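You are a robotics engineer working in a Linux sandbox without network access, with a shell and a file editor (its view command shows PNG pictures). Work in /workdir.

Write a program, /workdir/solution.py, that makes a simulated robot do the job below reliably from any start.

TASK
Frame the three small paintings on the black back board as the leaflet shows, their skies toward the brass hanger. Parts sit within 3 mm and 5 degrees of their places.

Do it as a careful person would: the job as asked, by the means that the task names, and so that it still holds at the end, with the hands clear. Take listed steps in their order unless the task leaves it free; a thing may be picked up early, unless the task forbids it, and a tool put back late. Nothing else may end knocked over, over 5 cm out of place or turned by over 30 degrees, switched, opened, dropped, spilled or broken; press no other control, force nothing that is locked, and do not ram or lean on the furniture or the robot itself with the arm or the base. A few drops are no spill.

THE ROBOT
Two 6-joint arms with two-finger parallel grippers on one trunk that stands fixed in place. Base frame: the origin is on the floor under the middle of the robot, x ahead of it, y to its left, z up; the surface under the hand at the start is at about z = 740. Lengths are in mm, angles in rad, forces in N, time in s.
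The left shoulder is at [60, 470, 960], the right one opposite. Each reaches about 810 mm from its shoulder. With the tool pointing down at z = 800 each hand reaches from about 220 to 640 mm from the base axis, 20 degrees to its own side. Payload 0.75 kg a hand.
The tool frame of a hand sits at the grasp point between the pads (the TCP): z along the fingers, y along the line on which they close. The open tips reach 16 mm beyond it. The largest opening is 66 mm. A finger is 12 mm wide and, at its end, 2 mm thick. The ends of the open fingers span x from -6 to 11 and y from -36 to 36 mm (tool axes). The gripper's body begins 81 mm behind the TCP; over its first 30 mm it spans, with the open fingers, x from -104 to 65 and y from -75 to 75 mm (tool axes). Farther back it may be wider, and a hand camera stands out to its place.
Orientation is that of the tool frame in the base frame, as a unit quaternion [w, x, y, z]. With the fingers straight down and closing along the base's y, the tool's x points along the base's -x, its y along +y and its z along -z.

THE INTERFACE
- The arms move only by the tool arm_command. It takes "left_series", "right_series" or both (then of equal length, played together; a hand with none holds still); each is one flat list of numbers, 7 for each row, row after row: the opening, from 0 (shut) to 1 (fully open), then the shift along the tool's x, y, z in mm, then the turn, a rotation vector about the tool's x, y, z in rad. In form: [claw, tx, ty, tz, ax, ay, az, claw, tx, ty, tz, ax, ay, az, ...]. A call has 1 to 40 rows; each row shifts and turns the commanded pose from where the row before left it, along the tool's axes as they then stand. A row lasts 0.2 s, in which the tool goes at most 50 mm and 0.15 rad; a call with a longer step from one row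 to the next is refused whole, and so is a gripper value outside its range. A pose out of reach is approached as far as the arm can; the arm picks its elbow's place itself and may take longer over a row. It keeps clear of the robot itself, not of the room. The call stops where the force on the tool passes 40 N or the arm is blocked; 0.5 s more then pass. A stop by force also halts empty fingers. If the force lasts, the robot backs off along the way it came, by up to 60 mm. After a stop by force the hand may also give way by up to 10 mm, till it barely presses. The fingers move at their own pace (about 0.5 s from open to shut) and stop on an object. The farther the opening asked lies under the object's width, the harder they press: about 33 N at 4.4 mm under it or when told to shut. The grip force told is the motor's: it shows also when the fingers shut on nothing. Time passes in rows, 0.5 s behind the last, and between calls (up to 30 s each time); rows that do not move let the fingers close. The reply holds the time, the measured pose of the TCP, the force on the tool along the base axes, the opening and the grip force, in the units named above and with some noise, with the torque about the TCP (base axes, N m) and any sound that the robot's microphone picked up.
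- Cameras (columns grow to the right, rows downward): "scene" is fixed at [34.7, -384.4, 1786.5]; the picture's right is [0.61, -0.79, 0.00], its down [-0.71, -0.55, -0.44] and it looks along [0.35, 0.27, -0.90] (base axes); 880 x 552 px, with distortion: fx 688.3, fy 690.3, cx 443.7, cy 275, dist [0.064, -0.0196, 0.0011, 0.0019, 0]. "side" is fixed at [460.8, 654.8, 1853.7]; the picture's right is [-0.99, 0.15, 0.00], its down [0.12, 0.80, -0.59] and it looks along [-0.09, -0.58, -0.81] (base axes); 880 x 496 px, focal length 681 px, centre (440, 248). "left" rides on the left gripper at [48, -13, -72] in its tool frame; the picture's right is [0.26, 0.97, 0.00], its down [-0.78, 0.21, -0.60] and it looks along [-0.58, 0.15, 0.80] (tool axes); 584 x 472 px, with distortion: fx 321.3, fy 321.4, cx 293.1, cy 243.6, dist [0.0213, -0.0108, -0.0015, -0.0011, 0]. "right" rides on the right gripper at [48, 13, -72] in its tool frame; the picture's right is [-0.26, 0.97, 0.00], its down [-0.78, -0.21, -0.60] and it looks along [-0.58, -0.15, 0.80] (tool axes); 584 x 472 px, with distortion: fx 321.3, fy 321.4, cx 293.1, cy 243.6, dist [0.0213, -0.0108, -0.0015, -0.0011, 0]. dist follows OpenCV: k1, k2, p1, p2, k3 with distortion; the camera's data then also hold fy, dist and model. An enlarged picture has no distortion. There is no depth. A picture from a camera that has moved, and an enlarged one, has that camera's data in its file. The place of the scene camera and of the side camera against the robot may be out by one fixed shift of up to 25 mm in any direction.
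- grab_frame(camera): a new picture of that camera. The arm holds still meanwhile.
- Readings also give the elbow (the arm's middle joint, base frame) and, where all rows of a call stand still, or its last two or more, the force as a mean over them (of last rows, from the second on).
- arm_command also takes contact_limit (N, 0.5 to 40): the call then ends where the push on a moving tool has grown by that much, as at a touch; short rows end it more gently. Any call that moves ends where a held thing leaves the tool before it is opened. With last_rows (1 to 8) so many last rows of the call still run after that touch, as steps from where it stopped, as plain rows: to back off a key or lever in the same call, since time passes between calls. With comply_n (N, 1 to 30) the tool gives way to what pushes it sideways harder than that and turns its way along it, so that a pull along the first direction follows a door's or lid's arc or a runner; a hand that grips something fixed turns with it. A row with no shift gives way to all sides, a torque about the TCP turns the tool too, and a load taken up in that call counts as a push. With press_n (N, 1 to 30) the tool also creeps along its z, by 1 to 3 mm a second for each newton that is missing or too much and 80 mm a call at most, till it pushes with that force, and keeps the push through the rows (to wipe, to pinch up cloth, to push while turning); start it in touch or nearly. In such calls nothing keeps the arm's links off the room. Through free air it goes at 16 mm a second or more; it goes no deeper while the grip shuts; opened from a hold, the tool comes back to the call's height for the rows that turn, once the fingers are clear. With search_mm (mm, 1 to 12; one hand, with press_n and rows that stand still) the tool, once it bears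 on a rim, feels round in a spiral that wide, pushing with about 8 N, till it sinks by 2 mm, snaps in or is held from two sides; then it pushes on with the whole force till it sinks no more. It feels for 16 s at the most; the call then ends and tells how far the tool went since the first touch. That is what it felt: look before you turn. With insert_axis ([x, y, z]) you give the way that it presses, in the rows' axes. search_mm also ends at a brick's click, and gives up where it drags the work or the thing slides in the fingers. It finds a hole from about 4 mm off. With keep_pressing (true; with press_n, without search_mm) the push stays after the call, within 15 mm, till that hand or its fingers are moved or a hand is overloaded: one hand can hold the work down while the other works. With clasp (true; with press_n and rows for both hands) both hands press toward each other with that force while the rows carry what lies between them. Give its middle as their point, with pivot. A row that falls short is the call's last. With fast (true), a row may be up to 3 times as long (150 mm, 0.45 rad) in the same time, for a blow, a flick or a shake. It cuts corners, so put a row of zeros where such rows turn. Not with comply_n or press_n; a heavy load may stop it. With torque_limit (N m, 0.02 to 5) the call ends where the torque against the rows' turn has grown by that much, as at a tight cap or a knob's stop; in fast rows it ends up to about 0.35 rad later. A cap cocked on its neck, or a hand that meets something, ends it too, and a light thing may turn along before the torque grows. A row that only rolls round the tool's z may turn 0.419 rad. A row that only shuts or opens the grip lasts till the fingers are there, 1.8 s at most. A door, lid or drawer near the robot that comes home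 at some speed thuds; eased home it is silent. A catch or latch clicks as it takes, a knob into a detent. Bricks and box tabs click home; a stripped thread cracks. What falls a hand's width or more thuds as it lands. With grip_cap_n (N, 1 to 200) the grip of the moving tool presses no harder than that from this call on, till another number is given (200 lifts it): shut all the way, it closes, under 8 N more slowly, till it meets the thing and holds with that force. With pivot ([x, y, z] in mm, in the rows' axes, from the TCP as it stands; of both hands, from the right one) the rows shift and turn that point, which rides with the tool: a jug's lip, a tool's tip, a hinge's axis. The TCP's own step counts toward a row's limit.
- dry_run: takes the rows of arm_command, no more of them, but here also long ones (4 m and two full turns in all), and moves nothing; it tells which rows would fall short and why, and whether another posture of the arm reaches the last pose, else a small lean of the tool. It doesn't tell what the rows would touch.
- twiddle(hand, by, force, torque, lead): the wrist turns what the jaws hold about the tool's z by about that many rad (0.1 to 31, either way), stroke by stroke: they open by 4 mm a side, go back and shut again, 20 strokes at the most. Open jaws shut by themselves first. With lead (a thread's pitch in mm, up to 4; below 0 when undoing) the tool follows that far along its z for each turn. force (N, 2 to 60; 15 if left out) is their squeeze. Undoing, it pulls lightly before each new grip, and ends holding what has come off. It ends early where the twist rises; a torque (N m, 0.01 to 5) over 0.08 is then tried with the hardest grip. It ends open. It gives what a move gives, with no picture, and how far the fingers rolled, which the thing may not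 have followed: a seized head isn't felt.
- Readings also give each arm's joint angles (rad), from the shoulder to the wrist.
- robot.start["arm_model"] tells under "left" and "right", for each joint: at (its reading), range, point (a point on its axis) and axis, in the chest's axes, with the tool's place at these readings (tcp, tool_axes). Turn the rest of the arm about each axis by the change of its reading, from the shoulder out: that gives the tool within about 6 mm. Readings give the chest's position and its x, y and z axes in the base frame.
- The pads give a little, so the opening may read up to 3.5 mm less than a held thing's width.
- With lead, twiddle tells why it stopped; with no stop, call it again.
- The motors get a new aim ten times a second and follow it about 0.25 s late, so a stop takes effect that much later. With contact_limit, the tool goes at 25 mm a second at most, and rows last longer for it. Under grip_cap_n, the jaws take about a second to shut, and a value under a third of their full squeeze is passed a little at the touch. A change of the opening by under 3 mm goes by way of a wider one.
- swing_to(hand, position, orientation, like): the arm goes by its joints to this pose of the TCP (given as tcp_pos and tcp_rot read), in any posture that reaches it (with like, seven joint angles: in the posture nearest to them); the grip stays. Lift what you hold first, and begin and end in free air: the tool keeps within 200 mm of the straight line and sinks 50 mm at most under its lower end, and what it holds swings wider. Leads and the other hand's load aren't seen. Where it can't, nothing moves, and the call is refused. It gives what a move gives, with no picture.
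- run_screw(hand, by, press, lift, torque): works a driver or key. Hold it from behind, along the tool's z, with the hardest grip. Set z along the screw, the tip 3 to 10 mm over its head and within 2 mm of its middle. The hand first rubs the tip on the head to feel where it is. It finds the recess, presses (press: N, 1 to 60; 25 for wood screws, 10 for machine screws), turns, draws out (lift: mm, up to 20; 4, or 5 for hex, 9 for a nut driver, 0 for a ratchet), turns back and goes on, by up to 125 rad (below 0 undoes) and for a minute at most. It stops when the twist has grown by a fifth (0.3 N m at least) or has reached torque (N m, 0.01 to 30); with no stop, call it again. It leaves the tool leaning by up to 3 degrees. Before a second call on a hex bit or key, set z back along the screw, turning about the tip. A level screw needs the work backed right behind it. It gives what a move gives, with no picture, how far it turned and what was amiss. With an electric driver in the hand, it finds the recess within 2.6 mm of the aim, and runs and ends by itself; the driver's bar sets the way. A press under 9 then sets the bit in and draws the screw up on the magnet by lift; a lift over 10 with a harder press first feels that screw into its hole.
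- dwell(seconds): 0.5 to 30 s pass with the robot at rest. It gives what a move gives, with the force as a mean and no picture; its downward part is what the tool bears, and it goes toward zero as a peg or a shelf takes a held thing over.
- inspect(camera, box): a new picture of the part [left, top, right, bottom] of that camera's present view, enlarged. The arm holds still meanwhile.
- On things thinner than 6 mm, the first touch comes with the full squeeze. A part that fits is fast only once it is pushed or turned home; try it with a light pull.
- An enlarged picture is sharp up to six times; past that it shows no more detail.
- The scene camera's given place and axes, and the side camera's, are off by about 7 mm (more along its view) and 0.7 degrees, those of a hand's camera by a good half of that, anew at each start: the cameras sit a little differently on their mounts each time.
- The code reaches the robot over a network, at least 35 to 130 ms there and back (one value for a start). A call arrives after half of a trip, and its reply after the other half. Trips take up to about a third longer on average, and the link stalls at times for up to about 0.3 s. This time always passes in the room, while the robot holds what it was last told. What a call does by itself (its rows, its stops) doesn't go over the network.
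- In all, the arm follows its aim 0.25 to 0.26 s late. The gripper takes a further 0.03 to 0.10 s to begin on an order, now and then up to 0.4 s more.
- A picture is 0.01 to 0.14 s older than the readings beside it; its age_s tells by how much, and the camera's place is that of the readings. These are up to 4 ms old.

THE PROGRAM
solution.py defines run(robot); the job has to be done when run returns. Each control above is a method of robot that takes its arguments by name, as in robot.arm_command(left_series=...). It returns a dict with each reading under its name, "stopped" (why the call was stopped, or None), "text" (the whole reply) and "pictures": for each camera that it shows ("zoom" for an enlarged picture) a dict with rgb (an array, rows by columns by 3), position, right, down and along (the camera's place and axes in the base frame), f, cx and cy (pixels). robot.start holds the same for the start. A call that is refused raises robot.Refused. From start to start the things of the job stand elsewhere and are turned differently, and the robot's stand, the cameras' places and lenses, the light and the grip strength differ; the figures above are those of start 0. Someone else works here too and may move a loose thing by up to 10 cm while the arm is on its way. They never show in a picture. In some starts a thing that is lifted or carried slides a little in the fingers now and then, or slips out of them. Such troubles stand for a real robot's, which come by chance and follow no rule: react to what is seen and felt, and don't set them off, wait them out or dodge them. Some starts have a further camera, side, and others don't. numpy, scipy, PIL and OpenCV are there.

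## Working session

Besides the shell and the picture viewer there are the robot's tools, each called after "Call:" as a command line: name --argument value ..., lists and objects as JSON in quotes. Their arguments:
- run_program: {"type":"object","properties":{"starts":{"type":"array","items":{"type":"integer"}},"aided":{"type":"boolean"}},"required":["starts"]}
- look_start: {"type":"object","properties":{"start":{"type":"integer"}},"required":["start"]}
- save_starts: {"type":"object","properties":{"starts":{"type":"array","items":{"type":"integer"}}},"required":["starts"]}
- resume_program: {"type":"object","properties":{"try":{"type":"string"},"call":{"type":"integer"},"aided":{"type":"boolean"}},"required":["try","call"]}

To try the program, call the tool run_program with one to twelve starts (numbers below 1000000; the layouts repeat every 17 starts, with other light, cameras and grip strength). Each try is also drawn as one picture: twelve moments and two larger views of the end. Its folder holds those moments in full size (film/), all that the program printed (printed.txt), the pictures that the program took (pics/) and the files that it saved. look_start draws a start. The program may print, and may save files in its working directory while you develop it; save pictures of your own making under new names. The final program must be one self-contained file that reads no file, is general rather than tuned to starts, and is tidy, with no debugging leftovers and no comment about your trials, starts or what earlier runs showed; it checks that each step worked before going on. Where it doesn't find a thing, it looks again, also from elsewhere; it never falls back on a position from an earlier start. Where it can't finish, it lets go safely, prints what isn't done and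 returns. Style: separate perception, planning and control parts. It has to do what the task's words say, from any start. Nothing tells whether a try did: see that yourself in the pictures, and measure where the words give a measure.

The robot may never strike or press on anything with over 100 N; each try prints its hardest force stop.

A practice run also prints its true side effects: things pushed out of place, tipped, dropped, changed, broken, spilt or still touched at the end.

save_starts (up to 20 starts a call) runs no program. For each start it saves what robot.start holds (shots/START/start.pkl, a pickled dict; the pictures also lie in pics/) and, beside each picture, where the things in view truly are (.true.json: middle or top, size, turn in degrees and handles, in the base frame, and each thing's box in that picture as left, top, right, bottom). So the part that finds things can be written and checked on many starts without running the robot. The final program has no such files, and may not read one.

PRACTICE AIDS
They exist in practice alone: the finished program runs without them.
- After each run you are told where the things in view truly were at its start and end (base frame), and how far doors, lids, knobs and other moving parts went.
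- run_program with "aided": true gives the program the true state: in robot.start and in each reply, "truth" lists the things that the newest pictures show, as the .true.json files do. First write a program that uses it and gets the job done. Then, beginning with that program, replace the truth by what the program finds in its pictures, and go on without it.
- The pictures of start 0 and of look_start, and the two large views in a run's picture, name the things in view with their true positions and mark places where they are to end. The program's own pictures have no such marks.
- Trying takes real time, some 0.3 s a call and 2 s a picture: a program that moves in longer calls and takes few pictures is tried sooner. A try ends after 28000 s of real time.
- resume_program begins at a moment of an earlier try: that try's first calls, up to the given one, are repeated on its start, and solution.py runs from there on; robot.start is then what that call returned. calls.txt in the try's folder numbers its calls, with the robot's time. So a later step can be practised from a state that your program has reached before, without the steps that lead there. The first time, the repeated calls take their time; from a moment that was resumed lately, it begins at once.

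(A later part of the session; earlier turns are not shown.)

```bash
cd /workdir; cat src/40_world.py src/45_eyes.py src/37_table.py
```

```text
# ======================================================================================================
# Perception: the belief about arms, cameras and things
# ======================================================================================================

FIXED_CAMERAS = ("scene", "side")
JOINT_ERROR = np.array([0.02, 0.015, 0.015, 0.045, 0.025, 0.07])
WOBBLE = spread(0.5, 0.12)
LIES_FLAT = spread((1.5, 1.5, 0.15), (0.05, 0.05, 1.5))
SLID_IN_HAND = spread((6, 0.7, 4), (1.5, 4, 1))
MOVED_FLAT = spread((60, 60, 0.15), (0.05, 0.05, 30))
MOVED_ANYHOW = spread((60, 60, 15), (15, 15, 30))


def corners_of(kind, z=0.0):
    return ring(rectangle(-kind.half[0], kind.half[0], -kind.half[1], kind.half[1]), z)


class Thing:
    """A thing is lost, lies loose, is held by a hand, or sits at a place on the board."""

    def __init__(self, kind):
        self.kind, self.known, self.holder, self.place = kind, False, None, None
        self.seen_before = False

    @property
    def loose(self):
        return self.known and self.holder is None and self.place is None


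class World:
    """A Kalman filter over the arms' joint errors, the cameras' true places and the things' poses.

    Each entry has six numbers. The wobble is what an arm's joint errors leave unexplained near its present
    posture. A held thing's pose is kept in the frame of that hand's camera.
    """

    def __init__(self):
        self.board = Thing(BOARD)
        self.parts = [Thing(kind) for step in STEPS for kind, _ in step]
        self.things = [self.board] + self.parts
        keys = self.things + list(itertools.product(("joints", "wobble"), SIDES)) + list(SIDES + FIXED_CAMERAS)
        self.rows = {key: slice(6 * i, 6 * i + 6) for i, key in enumerate(keys)}
        self.value = {key: np.eye(4) for key in keys}
        self.covariance = np.eye(6 * len(keys))
        self.read_joints, self.opening = {}, {}
        for side in SIDES:
            self.reset(("joints", side), np.zeros(6), np.diag(JOINT_ERROR ** 2))
            self.reset(("wobble", side), np.eye(4), WOBBLE)
            self.reset(side, CAMERA_MOUNT[side], spread(3.5, 0.3))
        for name in FIXED_CAMERAS:
            self.reset(name, np.eye(4), spread(16, 0.7))

    @property
    def lost(self):
        return [thing for thing in self.things if not thing.known]

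    @property
    def seated(self):
        return [part for part in self.parts if part.place is not None]

    def reset(self, key, value, covariance):
        rows = self.rows[key]
        self.covariance[rows], self.covariance[:, rows] = 0, 0
        self.value[key], self.covariance[rows, rows] = value, covariance

    def loosen(self, key, covariance):
        self.covariance[self.rows[key], self.rows[key]] += covariance

    def note_reading(self, side, joints, opening):
        """Take in an arm's reading; its wobble is forgotten as it moves."""
        key = ("wobble", side)
        kept = np.exp(-np.abs(joints - self.read_joints.get(side, joints)).max() / 0.2)
        self.covariance[self.rows[key]] *= kept
        self.covariance[:, self.rows[key]] *= kept
        self.loosen(key, (1 - kept ** 2) * WOBBLE)
        self.value[key] = nudged(np.eye(4), kept * difference(np.eye(4), self.value[key]))
        self.read_joints[side], self.opening[side] = joints, opening

    def tool(self, side):
        return forward(side, self.read_joints[side] + self.value["joints", side]) @ self.value["wobble", side]

    def joints_to_read(self, side, tool):
        """What an arm's joints read when its tool truly is at a pose."""
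        return joints_for(side, tool @ inverse(self.value["wobble", side])) - self.value["joints", side]

    def camera(self, picture):
        return (self.tool(picture.name) if picture.name in SIDES else picture.told) @ self.value[picture.name]

    def in_hand(self, thing):
        return self.value[thing.holder] @ self.value[thing]

    def pose_of(self, thing):
        if thing.holder:
            return self.tool(thing.holder) @ self.in_hand(thing)
        return self.value[thing] if thing.place is None else self.value[self.board] @ thing.place

    def misfit(self, part, place):
        """How far a part's corners lie from where they belong, at the most."""
        corners, at = corners_of(part.kind), inverse(self.pose_of(self.board) @ place) @ self.pose_of(part)
        return np.linalg.norm(apply(at, corners) - corners, axis=1).max()

    def perched(self, part):
        """Whether a loose part rests on something other than the table."""
        return part.loose and apply(self.pose_of(part), corners_of(part.kind))[:, 2].max() > TABLE + 6

    def heights(self, points, but):
        """The height of whatever lies at these points, leaving out one thing."""
        bodies = [Body(thing.kind.solids, FROM_ABOVE @ self.pose_of(thing))
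                  for thing in self.things if thing.known and not thing.holder and thing is not but]
        rays = apply(FROM_ABOVE, points.reshape(-1, 3))
        return np.maximum(FROM_ABOVE[2, 3] - cast_rays(bodies, rays / rays[:, 2:])[0], TABLE).reshape(points.shape[:-1])

    def resting(self, part, guess, eye):
        """How a part rests on the other things if, from the eye, it seems to lie on the table at the guess."""
        half, sight, at = part.kind.half - 2, eye - guess[:3, 3], guess
        foot = plane_points(np.eye(4), *(np.linspace(-h, h, int(h / 2)) for h in half)).reshape(-1, 3)
        for _ in range(3):
            under = self.heights(apply(flattened(at, TABLE), foot), part) - TABLE
            *slope, height = linprog((0, 0, 1), -np.c_[foot[:, :2], np.ones(len(foot))], -under,
                                     bounds=((-0.5, 0.5), (-0.4, 0.4), (0, None))).x
            at = pose(sight * height / sight[2]) @ guess @ pose(rotation=rot("y", -slope[0]) @ rot("x", slope[1]))
        return at

    def lay(self, thing, at, covariance):
        thing.known, thing.seen_before, thing.holder, thing.place = True, True, None, None
        self.reset(thing, at, covariance)

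    def hold(self, thing, side, in_hand, covariance):
        thing.known, thing.holder, thing.place = True, side, None
        self.reset(thing, inverse(self.value[side]) @ in_hand, covariance)

    def expect(self, picture, thing):
        """The thing's pose in the picture's camera, and how a step of that pose follows from the entries."""
        name, camera = picture.name, self.camera(picture)
        at = inverse(camera) @ self.pose_of(thing)
        slope = np.zeros((6, len(self.covariance)))
        slope[:, self.rows[thing]] = np.eye(6)
        if thing.holder != name:
            slope[:, self.rows[name]] = -adjoint(inverse(at))
            if name in SIDES:
                by_tool = -adjoint(inverse(self.value[name] @ at))
                slope[:, self.rows["wobble", name]] = by_tool
                slope[:, self.rows["joints", name]] = by_tool @ tool_jacobian(
                    name, self.read_joints[name] + self.value["joints", name])
        return at, slope

    def doubt(self, picture, thing):
        slope = self.expect(picture, thing)[1]
        return slope @ self.covariance @ slope.T

    def surprise(self, picture, thing, fit):
        """The squared number of standard deviations between a fit and what was expected."""
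        miss = difference(self.expect(picture, thing)[0], fit.at)
        return miss @ np.linalg.solve(np.eye(6) + fit.trust @ self.doubt(picture, thing), fit.trust @ miss)

    def absorb(self, expectation, fit):
        """Update all entries by a fit; the expectation is a function that gives a pose and its slope."""
        before, change = dict(self.value), np.zeros(len(self.covariance))
        for _ in range(3):
            at, slope = expectation()
            shared = self.covariance @ slope.T
            gain = shared @ np.linalg.inv(np.eye(6) + fit.trust @ slope @ shared)
            change = gain @ (fit.trust @ (difference(at, fit.at) + slope @ change) + fit.pull)
            for key, rows in self.rows.items():
                old = before[key]
                self.value[key] = old + change[rows] if old.ndim == 1 else nudged(old, change[rows])
        self.covariance -= gain @ fit.trust @ shared.T
        self.covariance = (self.covariance + self.covariance.T) / 2


# ======================================================================================================
# Perception: looking at the things
# ======================================================================================================

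WORK_AREA = (212, 830, -760, 540)
SEATED_WITHIN = 1.3
BOARD_WIDTHS = (spread(0.7, 0.5), spread((7, 7, 0.7), (0.5, 0.5, 4)))
PART_WIDTHS = (spread(0.7, 0.5), spread((7, 7, 2), (2, 2, 4)))
GRIP_WIDTHS = (spread(0.3, 0.3), spread((5, 1, 3), (1, 5, 1)), spread((14, 1.5, 7), (2, 12, 2)))
ROUGH_SHAPE = spread((0.3, 0.3, 1), (4, 1.5, 0.1))


def area_around(point, half):
    return point[0] - half, point[0] + half, point[1] - half, point[1] + half


class Eyes:
    """Takes pictures, fits the things' shapes to them and passes what it finds on to the world."""

    def __init__(self, robot, world):
        self.robot, self.world = robot, world
        self.gains = {name: np.ones(3) for name in SIDES + FIXED_CAMERAS}
        self.fixed = [name for name in FIXED_CAMERAS if name in robot.start["pictures"]]
        self.tool_in_camera = {}
        for side in SIDES:
            picture = self.prepare(Picture(side, robot.start["pictures"][side]))
            self.tool_in_camera[side] = inverse(picture.told) @ forward(side, world.read_joints[side])
            self.calibrate(picture)

    def take(self, name):
        """A new picture. That of a hand also tells where the arm has come to rest since its last reading."""
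        world, picture = self.world, Picture(name, self.robot.grab_frame(camera=name)["pictures"][name])
        if name in SIDES:
            tool = picture.told @ self.tool_in_camera[name]
            world.note_reading(name, sharpened(name, world.read_joints[name], tool), world.opening[name])
        return self.prepare(picture)

    def prepare(self, picture):
        gains = table_gains(picture, self.world.camera(picture), list(self.bodies(picture).values()))
        if gains is not None:
            self.gains[picture.name] = gains
        picture.balance(self.gains[picture.name])
        return picture

    def zoom(self, picture, points):
        """An enlarged picture of some points given in the camera's frame."""
        pixels = picture.distort(picture.project(points))
        size = np.array([picture.width, picture.height])
        half = size * min(max((np.ptp(pixels, axis=0) / size).max(), 1 / 6), 1) / 2
        middle = np.clip((pixels.min(0) + pixels.max(0)) / 2, half, size - half)
        box = [float(value) for value in np.r_[np.ceil(middle - half), np.floor(middle + half)]]
        zoom = Picture(picture.name, self.robot.inspect(camera=picture.name, box=box)["pictures"]["zoom"])
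        zoom.balance(self.gains[picture.name])
        return zoom

    def close_up(self, picture, kind, at, margin):
        """A picture fit for measuring a kind at a pose: a fixed camera's is enlarged, a hand's is good as it is."""
        if picture.name in SIDES:
            return picture
        x, y = kind.bounds + margin
        return self.zoom(picture, apply(at, ring(rectangle(-x, x, -y, y), 10)))

    def bodies(self, picture):
        """All known things in the camera's frame, and the fingers of the hand that bears the camera."""
        world, back = self.world, inverse(self.world.camera(picture))
        bodies = {thing: Body(thing.kind.solids, back @ world.pose_of(thing), thing.holder is not None)
                  for thing in world.things if thing.known}
        if picture.name in SIDES:
            bodies[picture.name] = Body(fingers(world.opening[picture.name]), inverse(world.value[picture.name]), True)
        return bodies

    def load_of(self, thing):
        return self.world.seated if thing is self.world.board else []

    def others(self, picture, thing):
        return [body for key, body in self.bodies(picture).items() if key not in [thing] + self.load_of(thing)]

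    def fit(self, picture, thing, kind, at, covariance):
        """Fit a thing, with what sits on it, from a starting pose. The fit also gets a likeness and a share in view."""
        own = [Body(kind.solids, at)] + [Body(part.kind.solids, at @ part.place) for part in self.load_of(thing)]
        everything = own + self.others(picture, thing)
        fit = fit_bodies(picture, everything, list(range(len(own))), at, covariance)
        fit.kind, (fit.likeness, fit.in_view) = kind, likeness(picture, everything, 0, kind)
        if kind is not kind.upright:
            fit.weaken(ROUGH_SHAPE)
        return fit

    def accept(self, picture, thing, fit):
        """Take in a fit. If it is too surprising, the thing rather than the camera is held to have moved."""
        world = self.world
        for movement in (SLID_IN_HAND if thing.holder else MOVED_FLAT, MOVED_ANYHOW):
            if world.surprise(picture, thing, fit) > 36:
                world.loosen(thing, movement)
        world.absorb(lambda: world.expect(picture, thing), fit)

    def best_fit(self, picture, thing, at, covariances):
        """Fit with wider and wider covariances till the edges agree. Returns the best fit, or None if all are poor."""
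        fits = []
        for covariance in covariances:
            fits.append(self.fit(picture, thing, thing.kind, at, covariance))
            if fits[-1].support > 0.7 and fits[-1].weakest > 0.6:
                break
        fit = max(fits, key=lambda fit: fit.support + 0.3 * fit.weakest - 0.04 * fits.index(fit))
        least = 0.5 if fit.likeness < 0.55 else 0.35 if thing.loose and thing is not self.world.board else 0
        return fit if fit.support > 0.6 and fit.count > 12 and fit.weakest > least else None

    def track(self, picture, thing, widths=None):
        """Refine a thing's pose where it is expected. Returns whether the picture shows it there."""
        at, doubt = self.world.expect(picture, thing)[0], self.world.doubt(picture, thing)
        widths = widths or (BOARD_WIDTHS if thing is self.world.board else PART_WIDTHS)
        fit = self.best_fit(picture, thing, at, [2 * doubt + width for width in widths])
        if fit:
            self.accept(picture, thing, fit)
        return fit is not None

    def in_view(self, picture, thing):
        """The share of a thing that the picture should show."""
        bodies = self.bodies(picture)
        return likeness(picture, list(bodies.values()), list(bodies).index(thing), thing.kind)[1]

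    def identify(self, picture, thing, at, tilts):
        """The best fit near a pose, either way round, or None if it does not convince.

        The tilts, in degrees, tell how far the pose may be off. A thing seen before may have rolled over since.
        """
        def both_ways(kind, start):
            covariance = spread((5, 5, 8), (*tilts, 2.5))
            return [self.fit(picture, thing, kind, start @ flat_pose(0, 0, 0, flip), covariance) for flip in (0, np.pi)]

        def best_of(fits):
            return max(fits, key=lambda fit: merit(picture, fit))

        upright = thing.kind.upright
        fit = best_of(both_ways(upright, at))
        if thing.seen_before and not (fit.support > 0.9 and fit.weakest > 0.8 and fit.likeness > 0.75):
            fit = best_of([fit] + [other for kind in upright.rolled for other in both_ways(kind, at)])
            fit = best_of([fit] + both_ways(fit.kind, fit.at))
        support, weakest = (0.65, 0.6) if fit.kind is upright else (0.8, 0.7)
        shown = fit.count > (12 if fit.in_view > 0.7 else 120)
        alike = fit.likeness > (0.4 if fit.weakest > 0.9 and upright not in PAINTINGS else 0.55)
        agrees = fit.support > support and fit.weakest > weakest and alike
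        return fit if shown and agrees and not self.is_double(thing, self.world.camera(picture) @ fit.at) else None

    def find(self, picture, thing, area=WORK_AREA):
        """Search a picture for a thing, which may lie on the table or rest on others. Returns whether it is found."""
        world, camera, upright = self.world, self.world.camera(picture), thing.kind.upright
        load = [(part.kind, part.place) for part in self.load_of(thing)]
        guesses = [guess for guess in candidates(picture, camera, upright, load, area, self.others(picture, thing))
                   if not self.is_double(thing, guess)]
        for guess in guesses[:6]:
            rest = guess if thing is world.board else world.resting(thing, guess, camera[:3, 3])
            close = self.close_up(picture, upright, inverse(camera) @ rest, 25)
            flat = self.identify(close, thing, inverse(camera) @ guess, (2, 2) if close.name in SIDES else (0.8, 0.8))
            perched = rest[2, 3] > TABLE + 1 and self.identify(close, thing, inverse(camera) @ rest, (12, 3))
            fit = max(filter(None, (flat, perched)), key=lambda fit: merit(close, fit), default=None)
            if fit:
                thing.kind, found = fit.kind, camera @ fit.at
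                if fit is perched:
                    world.lay(thing, found, spread((30, 30, 6), (12, 4, 10)))
                elif not thing.known or abs(wrap(yaw_of(found) - yaw_of(world.pose_of(thing)))) > deg(20):
                    world.lay(thing, flattened(found, TABLE), MOVED_FLAT)
                self.accept(close, thing, fit)
                return True
        return False

    def is_double(self, thing, guess):
        """Whether a guess for a moulding lies along another moulding that is known already."""
        for other in self.world.parts:
            if other.known and other is not thing and {thing.kind.upright, other.kind.upright} <= {LONG, SHORT}:
                relative = inverse(self.world.pose_of(other)) @ guess
                if abs(relative[1, 0]) < 0.2 and box_distance(relative[:3, 3], other.kind.half) < 4:
                    return True
        return False

    def check_seat(self, picture, part):
        """Measure a part against its place. If it does not sit there, it counts as loose from now on."""
        world = self.world
        wanted = world.expect(picture, world.board)[0] @ part.place
        fit = self.best_fit(picture, part, wanted, (spread((1, 1, 1.5), (1, 0.7, 0.5)), spread(4, (8, 4, 3))))
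        if fit and fit.apparent_shift(wanted) < SEATED_WITHIN:
            return True
        world.lay(part, world.pose_of(part), spread(4, (8, 4, 3)))
        if fit:
            self.accept(picture, part, fit)
        return False

    def review(self, picture):
        """Check all things in a picture that should show them, and search it for those that are lost."""
        world = self.world
        for thing in [thing for thing in world.things if thing.loose]:
            close = self.close_up(picture, thing.kind, world.expect(picture, thing)[0], 25)
            thing.known = self.track(close, thing)
            if thing is world.board and thing.known:
                for part in world.seated:
                    self.check_seat(close, part)
        self.seek(picture)

    def seek(self, picture, area=WORK_AREA):
        """Search for all lost things; each one that is found makes the search for the others easier."""
        while any([self.find(picture, thing, area) for thing in self.world.lost]):
            pass

    def calibrate(self, picture):
        """Find where a hand's camera truly sits from the outline of the fingers in its picture."""
        world, side = self.world, picture.name
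        solids, at = fingers(world.opening[side]), inverse(world.value[side])
        edges = EdgeSamples(picture, [Body(solids, at)], [0], 1.0)
        inward = cast_rays([Body(solids, at)], picture.rays(edges.pixels + edges.normal))[1][:, 0] == 0
        outward, wedge = edges.normal * np.where(inward, -1, 1)[:, None], edges.solid < 2
        shift = np.zeros(3)
        for step, gap in ((2.0, 6), (0.7, 2.5)):
            shifts = shift + step * np.array(list(itertools.product(range(-6, 7), repeat=3)))
            pixels = picture.project(apply(at, edges.local[wedge] + shifts[:, None]))
            outer, inner = (picture.sample(pixels + sign * gap * outward[wedge]).mean(-1) for sign in (1, -1))
            contrast = np.tanh(3 * (outer - inner) / (outer + inner + 10)) * picture.contains(pixels, gap)
            shift = shifts[contrast.sum(1).argmax()]
        at = at @ pose(shift)
        fit = fit_bodies(picture, [Body(solids[:2], at), Body(solids[2:], at)], [0], at, spread(1.0, 0.3))
        fit.weaken(spread(0.5, 0.5))

        def expectation():
            slope = np.zeros((6, len(world.covariance)))
            slope[:, world.rows[side]] = -adjoint(world.value[side])
            return inverse(world.value[side]), slope

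        if fit.support > 0.6:
            world.absorb(expectation, fit)
        return fit.support > 0.6


def disc(radius):
    return cv2.getStructuringElement(cv2.MORPH_ELLIPSE, (2 * int(radius / CELL) + 1,) * 2)


class TableMap:
    """Where things can be laid down, and where something unknown and perhaps tall stands on the table."""

    XS, YS = np.arange(120, 960, CELL), np.arange(-900, 700, CELL)

    def __init__(self, picture, camera, things):
        """The things are pairs of a kind and a pose; the table between them is taken to be free."""
        colours, seen = top_view(picture, inverse(camera) @ pose((0, 0, TABLE)), self.XS, self.YS)
        points = plane_points(np.eye(4), self.XS, self.YS)
        gap = np.min([box_distance(apply(inverse(at), points), kind.bounds) for kind, at in things], 0)
        between = self._hull(gap == 0)
        free = cv2.morphologyEx(np.uint8(self._plain(colours, gap) & seen | between), cv2.MORPH_OPEN, disc(22))
        labels = cv2.connectedComponents(free, connectivity=4)[1]
        free = np.isin(labels, labels[between & (free > 0)])
        rows, columns = np.nonzero(free)
        behind = np.zeros_like(free)
        behind[rows, columns], behind[rows, -1] = True, True
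        tall = cv2.erode(np.uint8(self._hull(behind)), disc(30)) & ~free
        self._room, self._depth = (CELL * cv2.distanceTransform(np.uint8(mask), cv2.DIST_L2, 5)
                                   for mask in (free, tall))

    @staticmethod
    def _hull(mask):
        hull = cv2.convexHull(cv2.findNonZero(np.uint8(mask)))
        return cv2.fillConvexPoly(np.zeros(mask.shape, np.uint8), hull, 1) > 0

    @staticmethod
    def _plain(colours, gap):
        """Where the view shows neither edges nor colour, apart from known things and small stains."""
        edges = cv2.morphologyEx(np.log(colours + 20), cv2.MORPH_GRADIENT, np.ones((3, 3), np.uint8)).max(-1)
        odd = ((edges > 0.075) | (np.ptp(colours, axis=-1) > 0.16 * colours.mean(-1))) & (gap > 20)
        _, labels, boxes, _ = cv2.connectedComponentsWithStats(np.uint8(odd))
        return ~odd | (boxes[:, 2:4].max(1) * CELL < 56)[labels]

    def _look_up(self, table, points):
        index = [np.clip(np.rint((points[..., k] - axis[0]) / CELL).astype(int), 0, len(axis) - 1)
                 for k, axis in enumerate((self.XS, self.YS))]
        return table[index[1], index[0]]

    def room(self, points):
        """The distance from points to the border of the free table."""
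        return self._look_up(self._room, points)

    def intrusion(self, points):
        """How far points reach into the space of unknown things, which may lean back as a standing card does."""
        return np.maximum(self._look_up(self._depth, points) - 0.2 * (points[..., 2] - TABLE), 0)
```

```bash
cd /workdir; cat dev/debug.py dev/lib.py dev/p7.py dev/ed.py dev/lg.sh dev/build.py dev/judge.py dev/p8.py dev/tumble.py; ls runs | tail -20
```

```text
# ---------------- development only ----------------
import pickle, time, traceback
np.set_printoptions(precision=2, suppress=True, linewidth=220)
_CAP = 1800; MOST_SETBACKS = 12
_LOG = open("log.txt", "w"); _STATE = {"call": 0, "pic": 0, "truth": [], "t": 0}
def trace(*a):
    if a and a[0] in ("down", "push"): a = (a[0], a[1], a[2] * [1, 1, 1, 57.3, 57.3, 57.3])
    print(f"[{_STATE['call']}]", *a, file=_LOG, flush=True)
class _Robot:
    def __init__(s, r): s.r = r; s.start = r.start; s.Refused = r.Refused; _STATE["truth"] = r.start.get("truth", [])
    def __getattr__(s, n):
        def f(**k):
            if _STATE["call"] > _CAP: raise RuntimeError("call cap")
            _STATE["call"] += 1; rep = getattr(s.r, n)(**k)
            if rep.get("stopped"): trace("STOPPED", rep["stopped"], rep["text"][:300])
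            elif n == "arm_command" and not rep["text"].startswith("t:"): trace("TEXT", rep["text"].split("\nt:")[0][:200])
            if "truth" in rep and rep.get("pictures"): _STATE["truth"] = rep["truth"]
            if rep.get("pictures"): _STATE["pic"] += 1
            return rep
        return f
def _truth(thing, at):
    best = None
    for tr in _STATE["truth"]:
        n = tr["name"].replace(" frame", "")
        if n != thing.kind.name: continue
        T = flat_pose(*tr["centre"][:2], tr["foot_top_z"][0], deg(tr["yaw"]))
        T = T @ pose((0, -13, 0)) if thing.kind is BOARD else T @ flat_pose(0, 0, 0, deg(90)) if thing.kind in PAINTINGS else T
        d = difference(T, at) * [1, 1, 1, 57.3, 57.3, 57.3]
        if best is None or np.linalg.norm(d[:3]) < np.linalg.norm(best[:3]): best = d
    return "" if best is None else f"err {best.round(1)}"
_fit, _accept, _follow, _do, _cal = Eyes.fit, Eyes.accept, Arm.follow, Job.do, Eyes.calibrate
_SNAPS = {}
def _snap(eyes, picture):
    w = eyes.world; places = [p for step in STEPS for _, p in step]
    _SNAPS[_STATE["call"]] = dict(k=getattr(picture, "k", _STATE["pic"]), name=picture.name, gains=dict(eyes.gains), value=list(w.value.values()), cov=np.float32(w.covariance), joints=dict(w.read_joints), opening=dict(w.opening), truth=_STATE["truth"],
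        things=[(t.known, t.holder, None if t.place is None else [p is t.place for p in places].index(True)) for t in w.things], rolled=[([t.kind.upright] + t.kind.upright.rolled).index(t.kind) for t in w.things])
_prep = Eyes.prepare
def _dprep(s, picture):
    picture.k = _STATE["pic"]; picture = _prep(s, picture); _snap(s, picture); return picture
Eyes.prepare = _dprep
def _dfit(s, picture, thing, kind, at, cov):
    if not hasattr(picture, "fits"): picture.fits = []; picture.call = _STATE["call"]; _snap(s, picture)
    f = _fit(s, picture, thing, kind, at, cov)
    picture.fits.append(f)
    trace(f"  fit {picture.name} {thing.kind.name[:5]}{'' if kind is kind.upright else '@%d' % kind.upright.rolled.index(kind)}{'*' if thing.holder else ''} sup {f.support:.2f} wk {f.weakest:.2f} n {f.count:.0f} lk {f.likeness:.2f} v {f.in_view:.2f} d", difference(at, f.at) * [1, 1, 1, 57.3, 57.3, 57.3])
    im = picture.raw[:, :, ::-1].copy()
    for g in picture.fits:
        if g.samples is None: continue
        e = g.samples
        for p, a in zip(picture.distort(e.pixels), e.agrees):
            cv2.circle(im, tuple(int(v) for v in np.rint((p - 0.5) * 16)), 18, (0, 255, 0) if a else (0, 0, 255), -1, cv2.LINE_AA, 4)
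    cv2.imwrite(f"fit_{picture.call:03d}.jpg", im)
    return f
def _daccept(s, picture, thing, fit):
    m = s.world.surprise(picture, thing, fit); _accept(s, picture, thing, fit)
    r = s.world.rows[thing]
    trace(f"     surprise {m:.0f} sd", np.sqrt(np.diag(s.world.covariance[r, r])) * [1, 1, 1, 57.3, 57.3, 57.3], _truth(thing, s.world.pose_of(thing)))
def _dfollow(s, tools, free=True):
    q0 = s.joints; _follow(s, tools, free); T = np.asarray(tools)[-1]; g = s.world.joints_to_read(s.side, T)
    trace(f"  mv {s.side[0]} n{len(tools)} to", T[:3, 3].round(), "miss", (s.tool - T)[:3, 3].round(1), "dq", np.round(1000 * (g - q0)).astype(int), "e", np.round(1000 * (s.joints - g), 1))
_creep, _nudge = Arm.creep, Arm.nudge
def _dcreep(s, goal, held=np.eye(4), *a, **k):
    hist = []
    def note():
        e = difference(goal, s.tool @ held); v = goal[:3, :3] @ e[:3] if goal[2, 2] < 0.99 else e[:3]
        hist.append(f"{v[0]:.1f},{v[1]:.1f},{v[2]:.1f}/{1000 * e[5]:.0f}")
    def nudge(a, b): _nudge(s, a, b); note()
    note(); s.nudge = nudge
    try: ok = _creep(s, goal, held, *a, **k)
    finally: del s.nudge
    trace("  creep", (s.tool @ held)[2, 3] < goal[2, 3] + 1, len(hist) - 1, "z", goal[2, 3].round(), " ".join(hist)); return ok
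Arm.creep = _dcreep
def _ddo(s, mv):
    trace("MOVE", mv.thing.kind.name, mv.side, f"lean {np.degrees(np.arcsin(mv.grasp[2, 0])):.0f} off {mv.grasp[0, 3]:.0f} cost {mv.cost:.1f}", "place" if mv.spot is None else (mv.spot[:2, 3], np.degrees(yaw_of(mv.spot)).round()))
    _do(s, mv)
def _dcal(s, picture):
    ok = _cal(s, picture); trace("  mount", picture.name, ok, difference(CAMERA_MOUNT[picture.name], s.world.value[picture.name]) * [1, 1, 1, 57.3, 57.3, 57.3], "joints", np.round(1000 * s.world.value["joints", picture.name])); return ok
_seat = Eyes.check_seat
def _dseat(s, picture, part):
    wanted = s.world.expect(picture, s.world.board)[0] @ part.place
    ok = _seat(s, picture, part); f = picture.fits[-1]
    trace("  SEAT", picture.name, part.kind.name, ok, "shift %.1f" % (f.apparent_shift(wanted) if f.samples is not None else -1)); return ok
Eyes.check_seat = _dseat
_push = Arm.push
def _dpush(s, force):
    _push(s, force); trace("  pushed", force, s.tool[:3, 3].round(1))
Arm.push = _dpush
_print = print
def print(*a, **k):
    if "file" in k: return _print(*a, **k)
    trace("PRINT", *a); _print(f"[{_STATE['call']}]", str(a[0])[:70])
Eyes.fit, Eyes.accept, Arm.follow, Job.do, Eyes.calibrate = _dfit, _daccept, _dfollow, _ddo, _dcal
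_run = run
def run(robot):
    t0 = time.time()
    try: _run(_Robot(robot))
    except Exception:
        trace(traceback.format_exc()); print(traceback.format_exc()[-70:])
    pickle.dump(_SNAPS, open("snaps.pkl", "wb"))
    trace("real time", time.time() - t0, "cpu", time.process_time())
import sys,glob,pickle,time; sys.path.insert(0,'/workdir/dev')
for _f in sorted(glob.glob('/workdir/src/*.py')): exec(compile(open(_f).read(),_f,'exec'))
from data import *
np.set_printoptions(precision=2,suppress=True,linewidth=200)
_s=open('/workdir/dev/geo.py').read(); exec(_s[_s.index('def draw('):_s.index('MOUNTS=')])
def truth_of(tr):
    n=tr['name']; k=BOARD if 'back' in n else LONG if 'long' in n else SHORT if 'short f' in n else {p.name:p for p in PAINTINGS}.get(n)
    if k is None: return None,None
    T=flat_pose(*tr['centre'][:2],tr['foot_top_z'][0],deg(tr['yaw']))
    return k,(T@pose((0,-13,0)) if k is BOARD else T@flat_pose(0,0,0,deg(90)) if k in PAINTINGS else T)
KINDS=(BOARD,FOREST,LAKE,FIELD,LONG,SHORT)
exec(_s[_s.index('def sample_params('):])
import json
def load_pic(path,name=None):
    d=json.load(open(path[:-4]+'.json')); d=d.get('camera',d)
    d['rgb']=cv2.imread(path)[:,:,::-1]; return Picture(name or path.split('_')[-1][:-4],d)
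def run_dir(n): return glob.glob(f'/workdir/runs/{n}_*')[0] if '_' not in str(n) else f'/workdir/runs/{n}'
_SN={}
def snaps(run):
    if run not in _SN: _SN[run]=pickle.load(open(run_dir(run)+'/snaps.pkl','rb'))
    return _SN[run]
def replay(run,call):
    d=run_dir(run); sn=snaps(run)[call]; w=World(); places=[p for step in STEPS for _,p in step]
    for k,v in zip(list(w.value),sn['value']): w.value[k]=v
    w.covariance=np.float64(sn['cov']); w.read_joints=dict(sn['joints']); w.opening=dict(sn['opening'])
    for t,(k,h,p) in zip(w.things,sn['things']): t.known,t.holder,t.place=k,h,None if p is None else places[p]
    for t,r in zip(w.things,sn.get('rolled',[0]*8)): t.kind=([t.kind]+t.kind.rolled)[r]; t.seen_before=call>16
    e=Eyes.__new__(Eyes); e.world=w; e.gains=dict(sn['gains']); e.close_up=lambda p,*a:p
    f=[x for x in sorted(glob.glob(d+'/pics/*.png'),key=lambda x:int(x.split('/')[-1].split('_')[0])) if '/000_' not in x][sn['k']-1]
    p=load_pic(f,sn['name']); p.balance(e.gains[p.name]); return e,w,p

def tilt_of(m): return np.arccos(np.clip(m[2,2],-1,1))
from lib import *
LAY=pickle.load(open('lay.pkl','rb'))
def setup(s):
    room,depth,TR=LAY[s]; m=TableMap.__new__(TableMap); m._room,m._depth=room,depth
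    w=World()
    for n,T in TR: w.lay([t for t in w.things if t.kind.name==n and not t.known][0],T,LIES_FLAT)
    return w,Planner(w,m)
def desc(mv):
    g=mv.grasp; lean=np.degrees(np.arcsin(g[2,0]))
    return '%s%s%+.0f'%(mv.thing.kind.name[:2],mv.side[0].upper(),lean)+('' if mv.spot is None else '->(%.0f,%.0f,%.0f)'%(*mv.spot[:2,3],np.degrees(yaw_of(mv.spot))))
if __name__=='__main__':
  for s in map(int,sys.argv[1:]):
    w,p=setup(s); t0=time.time(); b=w.pose_of(w.board); line='%d (%.0f,%.0f,%.0f): '%(s,*b[:2,3],np.degrees(yaw_of(b)))
    for i in range(20):
        if not p.open_places(): break
        mv=p.next_move()
        if mv is None: line+=' STUCK'; break
        line+=' '+('PULL' if mv.width==0 else '')+desc(mv)
        if mv.place is not None: mv.thing.place=mv.place
        else: w.lay(mv.thing,mv.spot,LIES_FLAT)
    print(line,'%.0fs'%(time.time()-t0),flush=True)
def sub(f,a,b,n=1):
    s=open('/workdir/src/'+f).read(); assert s.count(a)>=1,(f,a); assert n==0 or s.count(a)==n,(f,a,s.count(a)); open('/workdir/src/'+f,'w').write(s.replace(a,b))
def between(f,a,b,new):
    s=open('/workdir/src/'+f).read(); i=s.index(a); j=s.index(b,i) if b else len(s); open('/workdir/src/'+f,'w').write(s[:i]+new+s[j:])
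#!/bin/bash
# lg.sh RUNFOLDER FROM [TO]
awk -F'[][]' -v a=$2 -v b=${3:-99999} '$2+0>=a && $2+0<=b' /workdir/runs/$1*/log.txt | sed -e 's/  */ /g' -e 's/\[ /[/g' | cut -c1-${W:-200}
import glob,sys
s=''.join(open(f).read() for f in sorted(glob.glob('/workdir/src/*.py')))
for extra in sys.argv[1:]: s+=open('/workdir/dev/'+extra+'.py').read()
open('/workdir/solution.py','w').write(s); compile(s,'solution.py','exec'); print(len(s.splitlines()),'lines')
import os,runpy; os.makedirs('/tmp/chk',exist_ok=True); os.chdir('/tmp/chk'); assert 'run' in runpy.run_path('/workdir/solution.py')
"""judge.py < text : checks the 'truly, at the end' lines pasted on stdin."""
import re, sys, numpy as np
for line in sys.stdin:
    if "at the end" not in line: continue
    T = [(n.strip(), np.array(eval(p)), float(a)) for n, p, a in re.findall(r"[:;] ([a-z ]+) middle (\[[^]]*\]), turned (-?[\d.]+)", line)]
    _, b, ya = T[0]; c, s = np.cos(np.radians(ya)), np.sin(np.radians(ya)); R = np.array([[c, -s], [s, c]]); o = b[:2] - R @ (0, 13)
    print("; ".join(f"{n.split()[0]} {(R.T @ (p[:2] - o)).round().astype(int)} z{p[2]:.0f} {(a - ya + 180) % 360 - 180:.0f}" for n, p, a in T[1:8]))
from p7 import *
import copy
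# is the job finished if a moulding lies rolled, late in the job?
def play(w,p,stop=lambda mv:False):
    line=''
    for i in range(14):
        if not p.open_places(): return line
        mv=p.next_move()
        if mv is None: return line+' STUCK'
        if stop(mv): return line
        line+=' '+('PULL' if mv.width==0 else 'TIP' if mv.tip else '')+desc(mv)
        if mv.place is not None: mv.thing.place=mv.place
        else: w.lay(mv.thing,mv.spot,LIES_FLAT)
        if mv.tip: mv.thing.kind=mv.thing.kind.upright; w.lay(mv.thing,mv.spot@pose((0,20,0)),LIES_FLAT)
    return line+' LOOP'
for s in map(int,sys.argv[1:]):
    w,p=setup(s); play(w,p,lambda mv:mv.thing.kind is LONG and mv.place is not None)
    keep=[(t,t.kind,t.place,w.value[t].copy()) for t in w.things]
    for part in w.parts[3:]:
        for t,k,pl,v in keep: t.kind,t.place,w.value[t]=k,pl,v
        part.kind=part.kind.rolled[s%2]; l=play(w,p,lambda mv:all(t.kind is t.kind.upright for t in w.parts))
        print(s,l,flush=True)

# dev harness: tip mouldings over on purpose, then let the job right them
_SRC = 'def tipping_costs(self, part):\n    """Spots for tipping a rolled moulding over, and what that costs there with each hand and grasp.\n\n    The slanted hand needs a strip of free table beside the moulding, about as long as a short one.\n    """\n    kind, board, spots = part.kind, self.world.pose_of(self.world.board), self.spots(part.kind, 25, 16)\n    for strip, shift in ((kind, 0), (SHORT, 40), (SHORT, 80), (SHORT, 125)):\n        beside = spots @ pose((0, shift, 0))\n        on_table = self.table.room(apply(beside, outline_of(strip))).min(-1) > 20\n        spots = spots[on_table & self.is_free(part, strip, beside, board)]\n    tilted = spots @ tipped(kind, 1)\n    stages = (spots, spots @ tipped(kind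, 0.5), tilted, raised(tilted @ pose((0, 0, 50)), 70))\n    leaning = np.abs(GRASPS[kind].tools[:, 2, 0]) > np.sin(deg(11))\n    return spots, sum(self.strains(kind, stage, 10) for stage in stages) + np.where(leaning, np.inf, 0)\n\n'
_tipped = tipped; _SIGN = [1]
def tipped(kind, share):
    F = flat_pose(0, 0, 0, 0 if _SIGN[0] > 0 else np.pi); return F @ _tipped(kind, share * (1.04 if kind is kind.upright else 1)) @ F
_next, _free = Planner.next_move, Planner.is_free
_TODO = [(5, 1), (6, -1), (3, -1)]
def _dnext(s):
    w = s.world
    for t in w.parts[3:]: trace("STATE", t.kind.name, t.known, ([t.kind.upright] + t.kind.upright.rolled).index(t.kind), w.pose_of(t)[:3, 3].round(), np.degrees(yaw_of(w.pose_of(t))).round())
    _SIGN[0] = 1
    while _TODO:
        i, sign = _TODO.pop(0); part = w.parts[i]; _SIGN[0] = sign
        old = GRASPS[part.kind]; GRASPS[part.kind] = Grasps(2 * part.kind.half[1], [np.eye(4)], (-30, -15, 0, 15, 30), 10, (0, 10))
        src = _SRC.replace("(0, shift, 0)", "(0, %d * shift, 0)" % sign); ns = {}; exec(src, globals(), ns)
        s.tipping_costs = lambda p: ns["tipping_costs"](s, p); mv = s.roll_back(part); del s.tipping_costs; GRASPS[part.kind] = old
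        trace("SABOTAGE", i, sign, mv is not None)
        if mv: return mv
    _SIGN[0] = 1
    mv = _next(s)
    return mv if mv and mv.thing.kind is not mv.thing.kind.upright else None
Planner.next_move = _dnext
030_start57
030_start58
030_start61
031_start62
031_start64
031_start65
031_start68
031_start69
031_start71
031_start72
031_start73
031_start74
031_start75
031_start76
031_start77
032_start63
032_start66
032_start75
033_start63
034_start63
```

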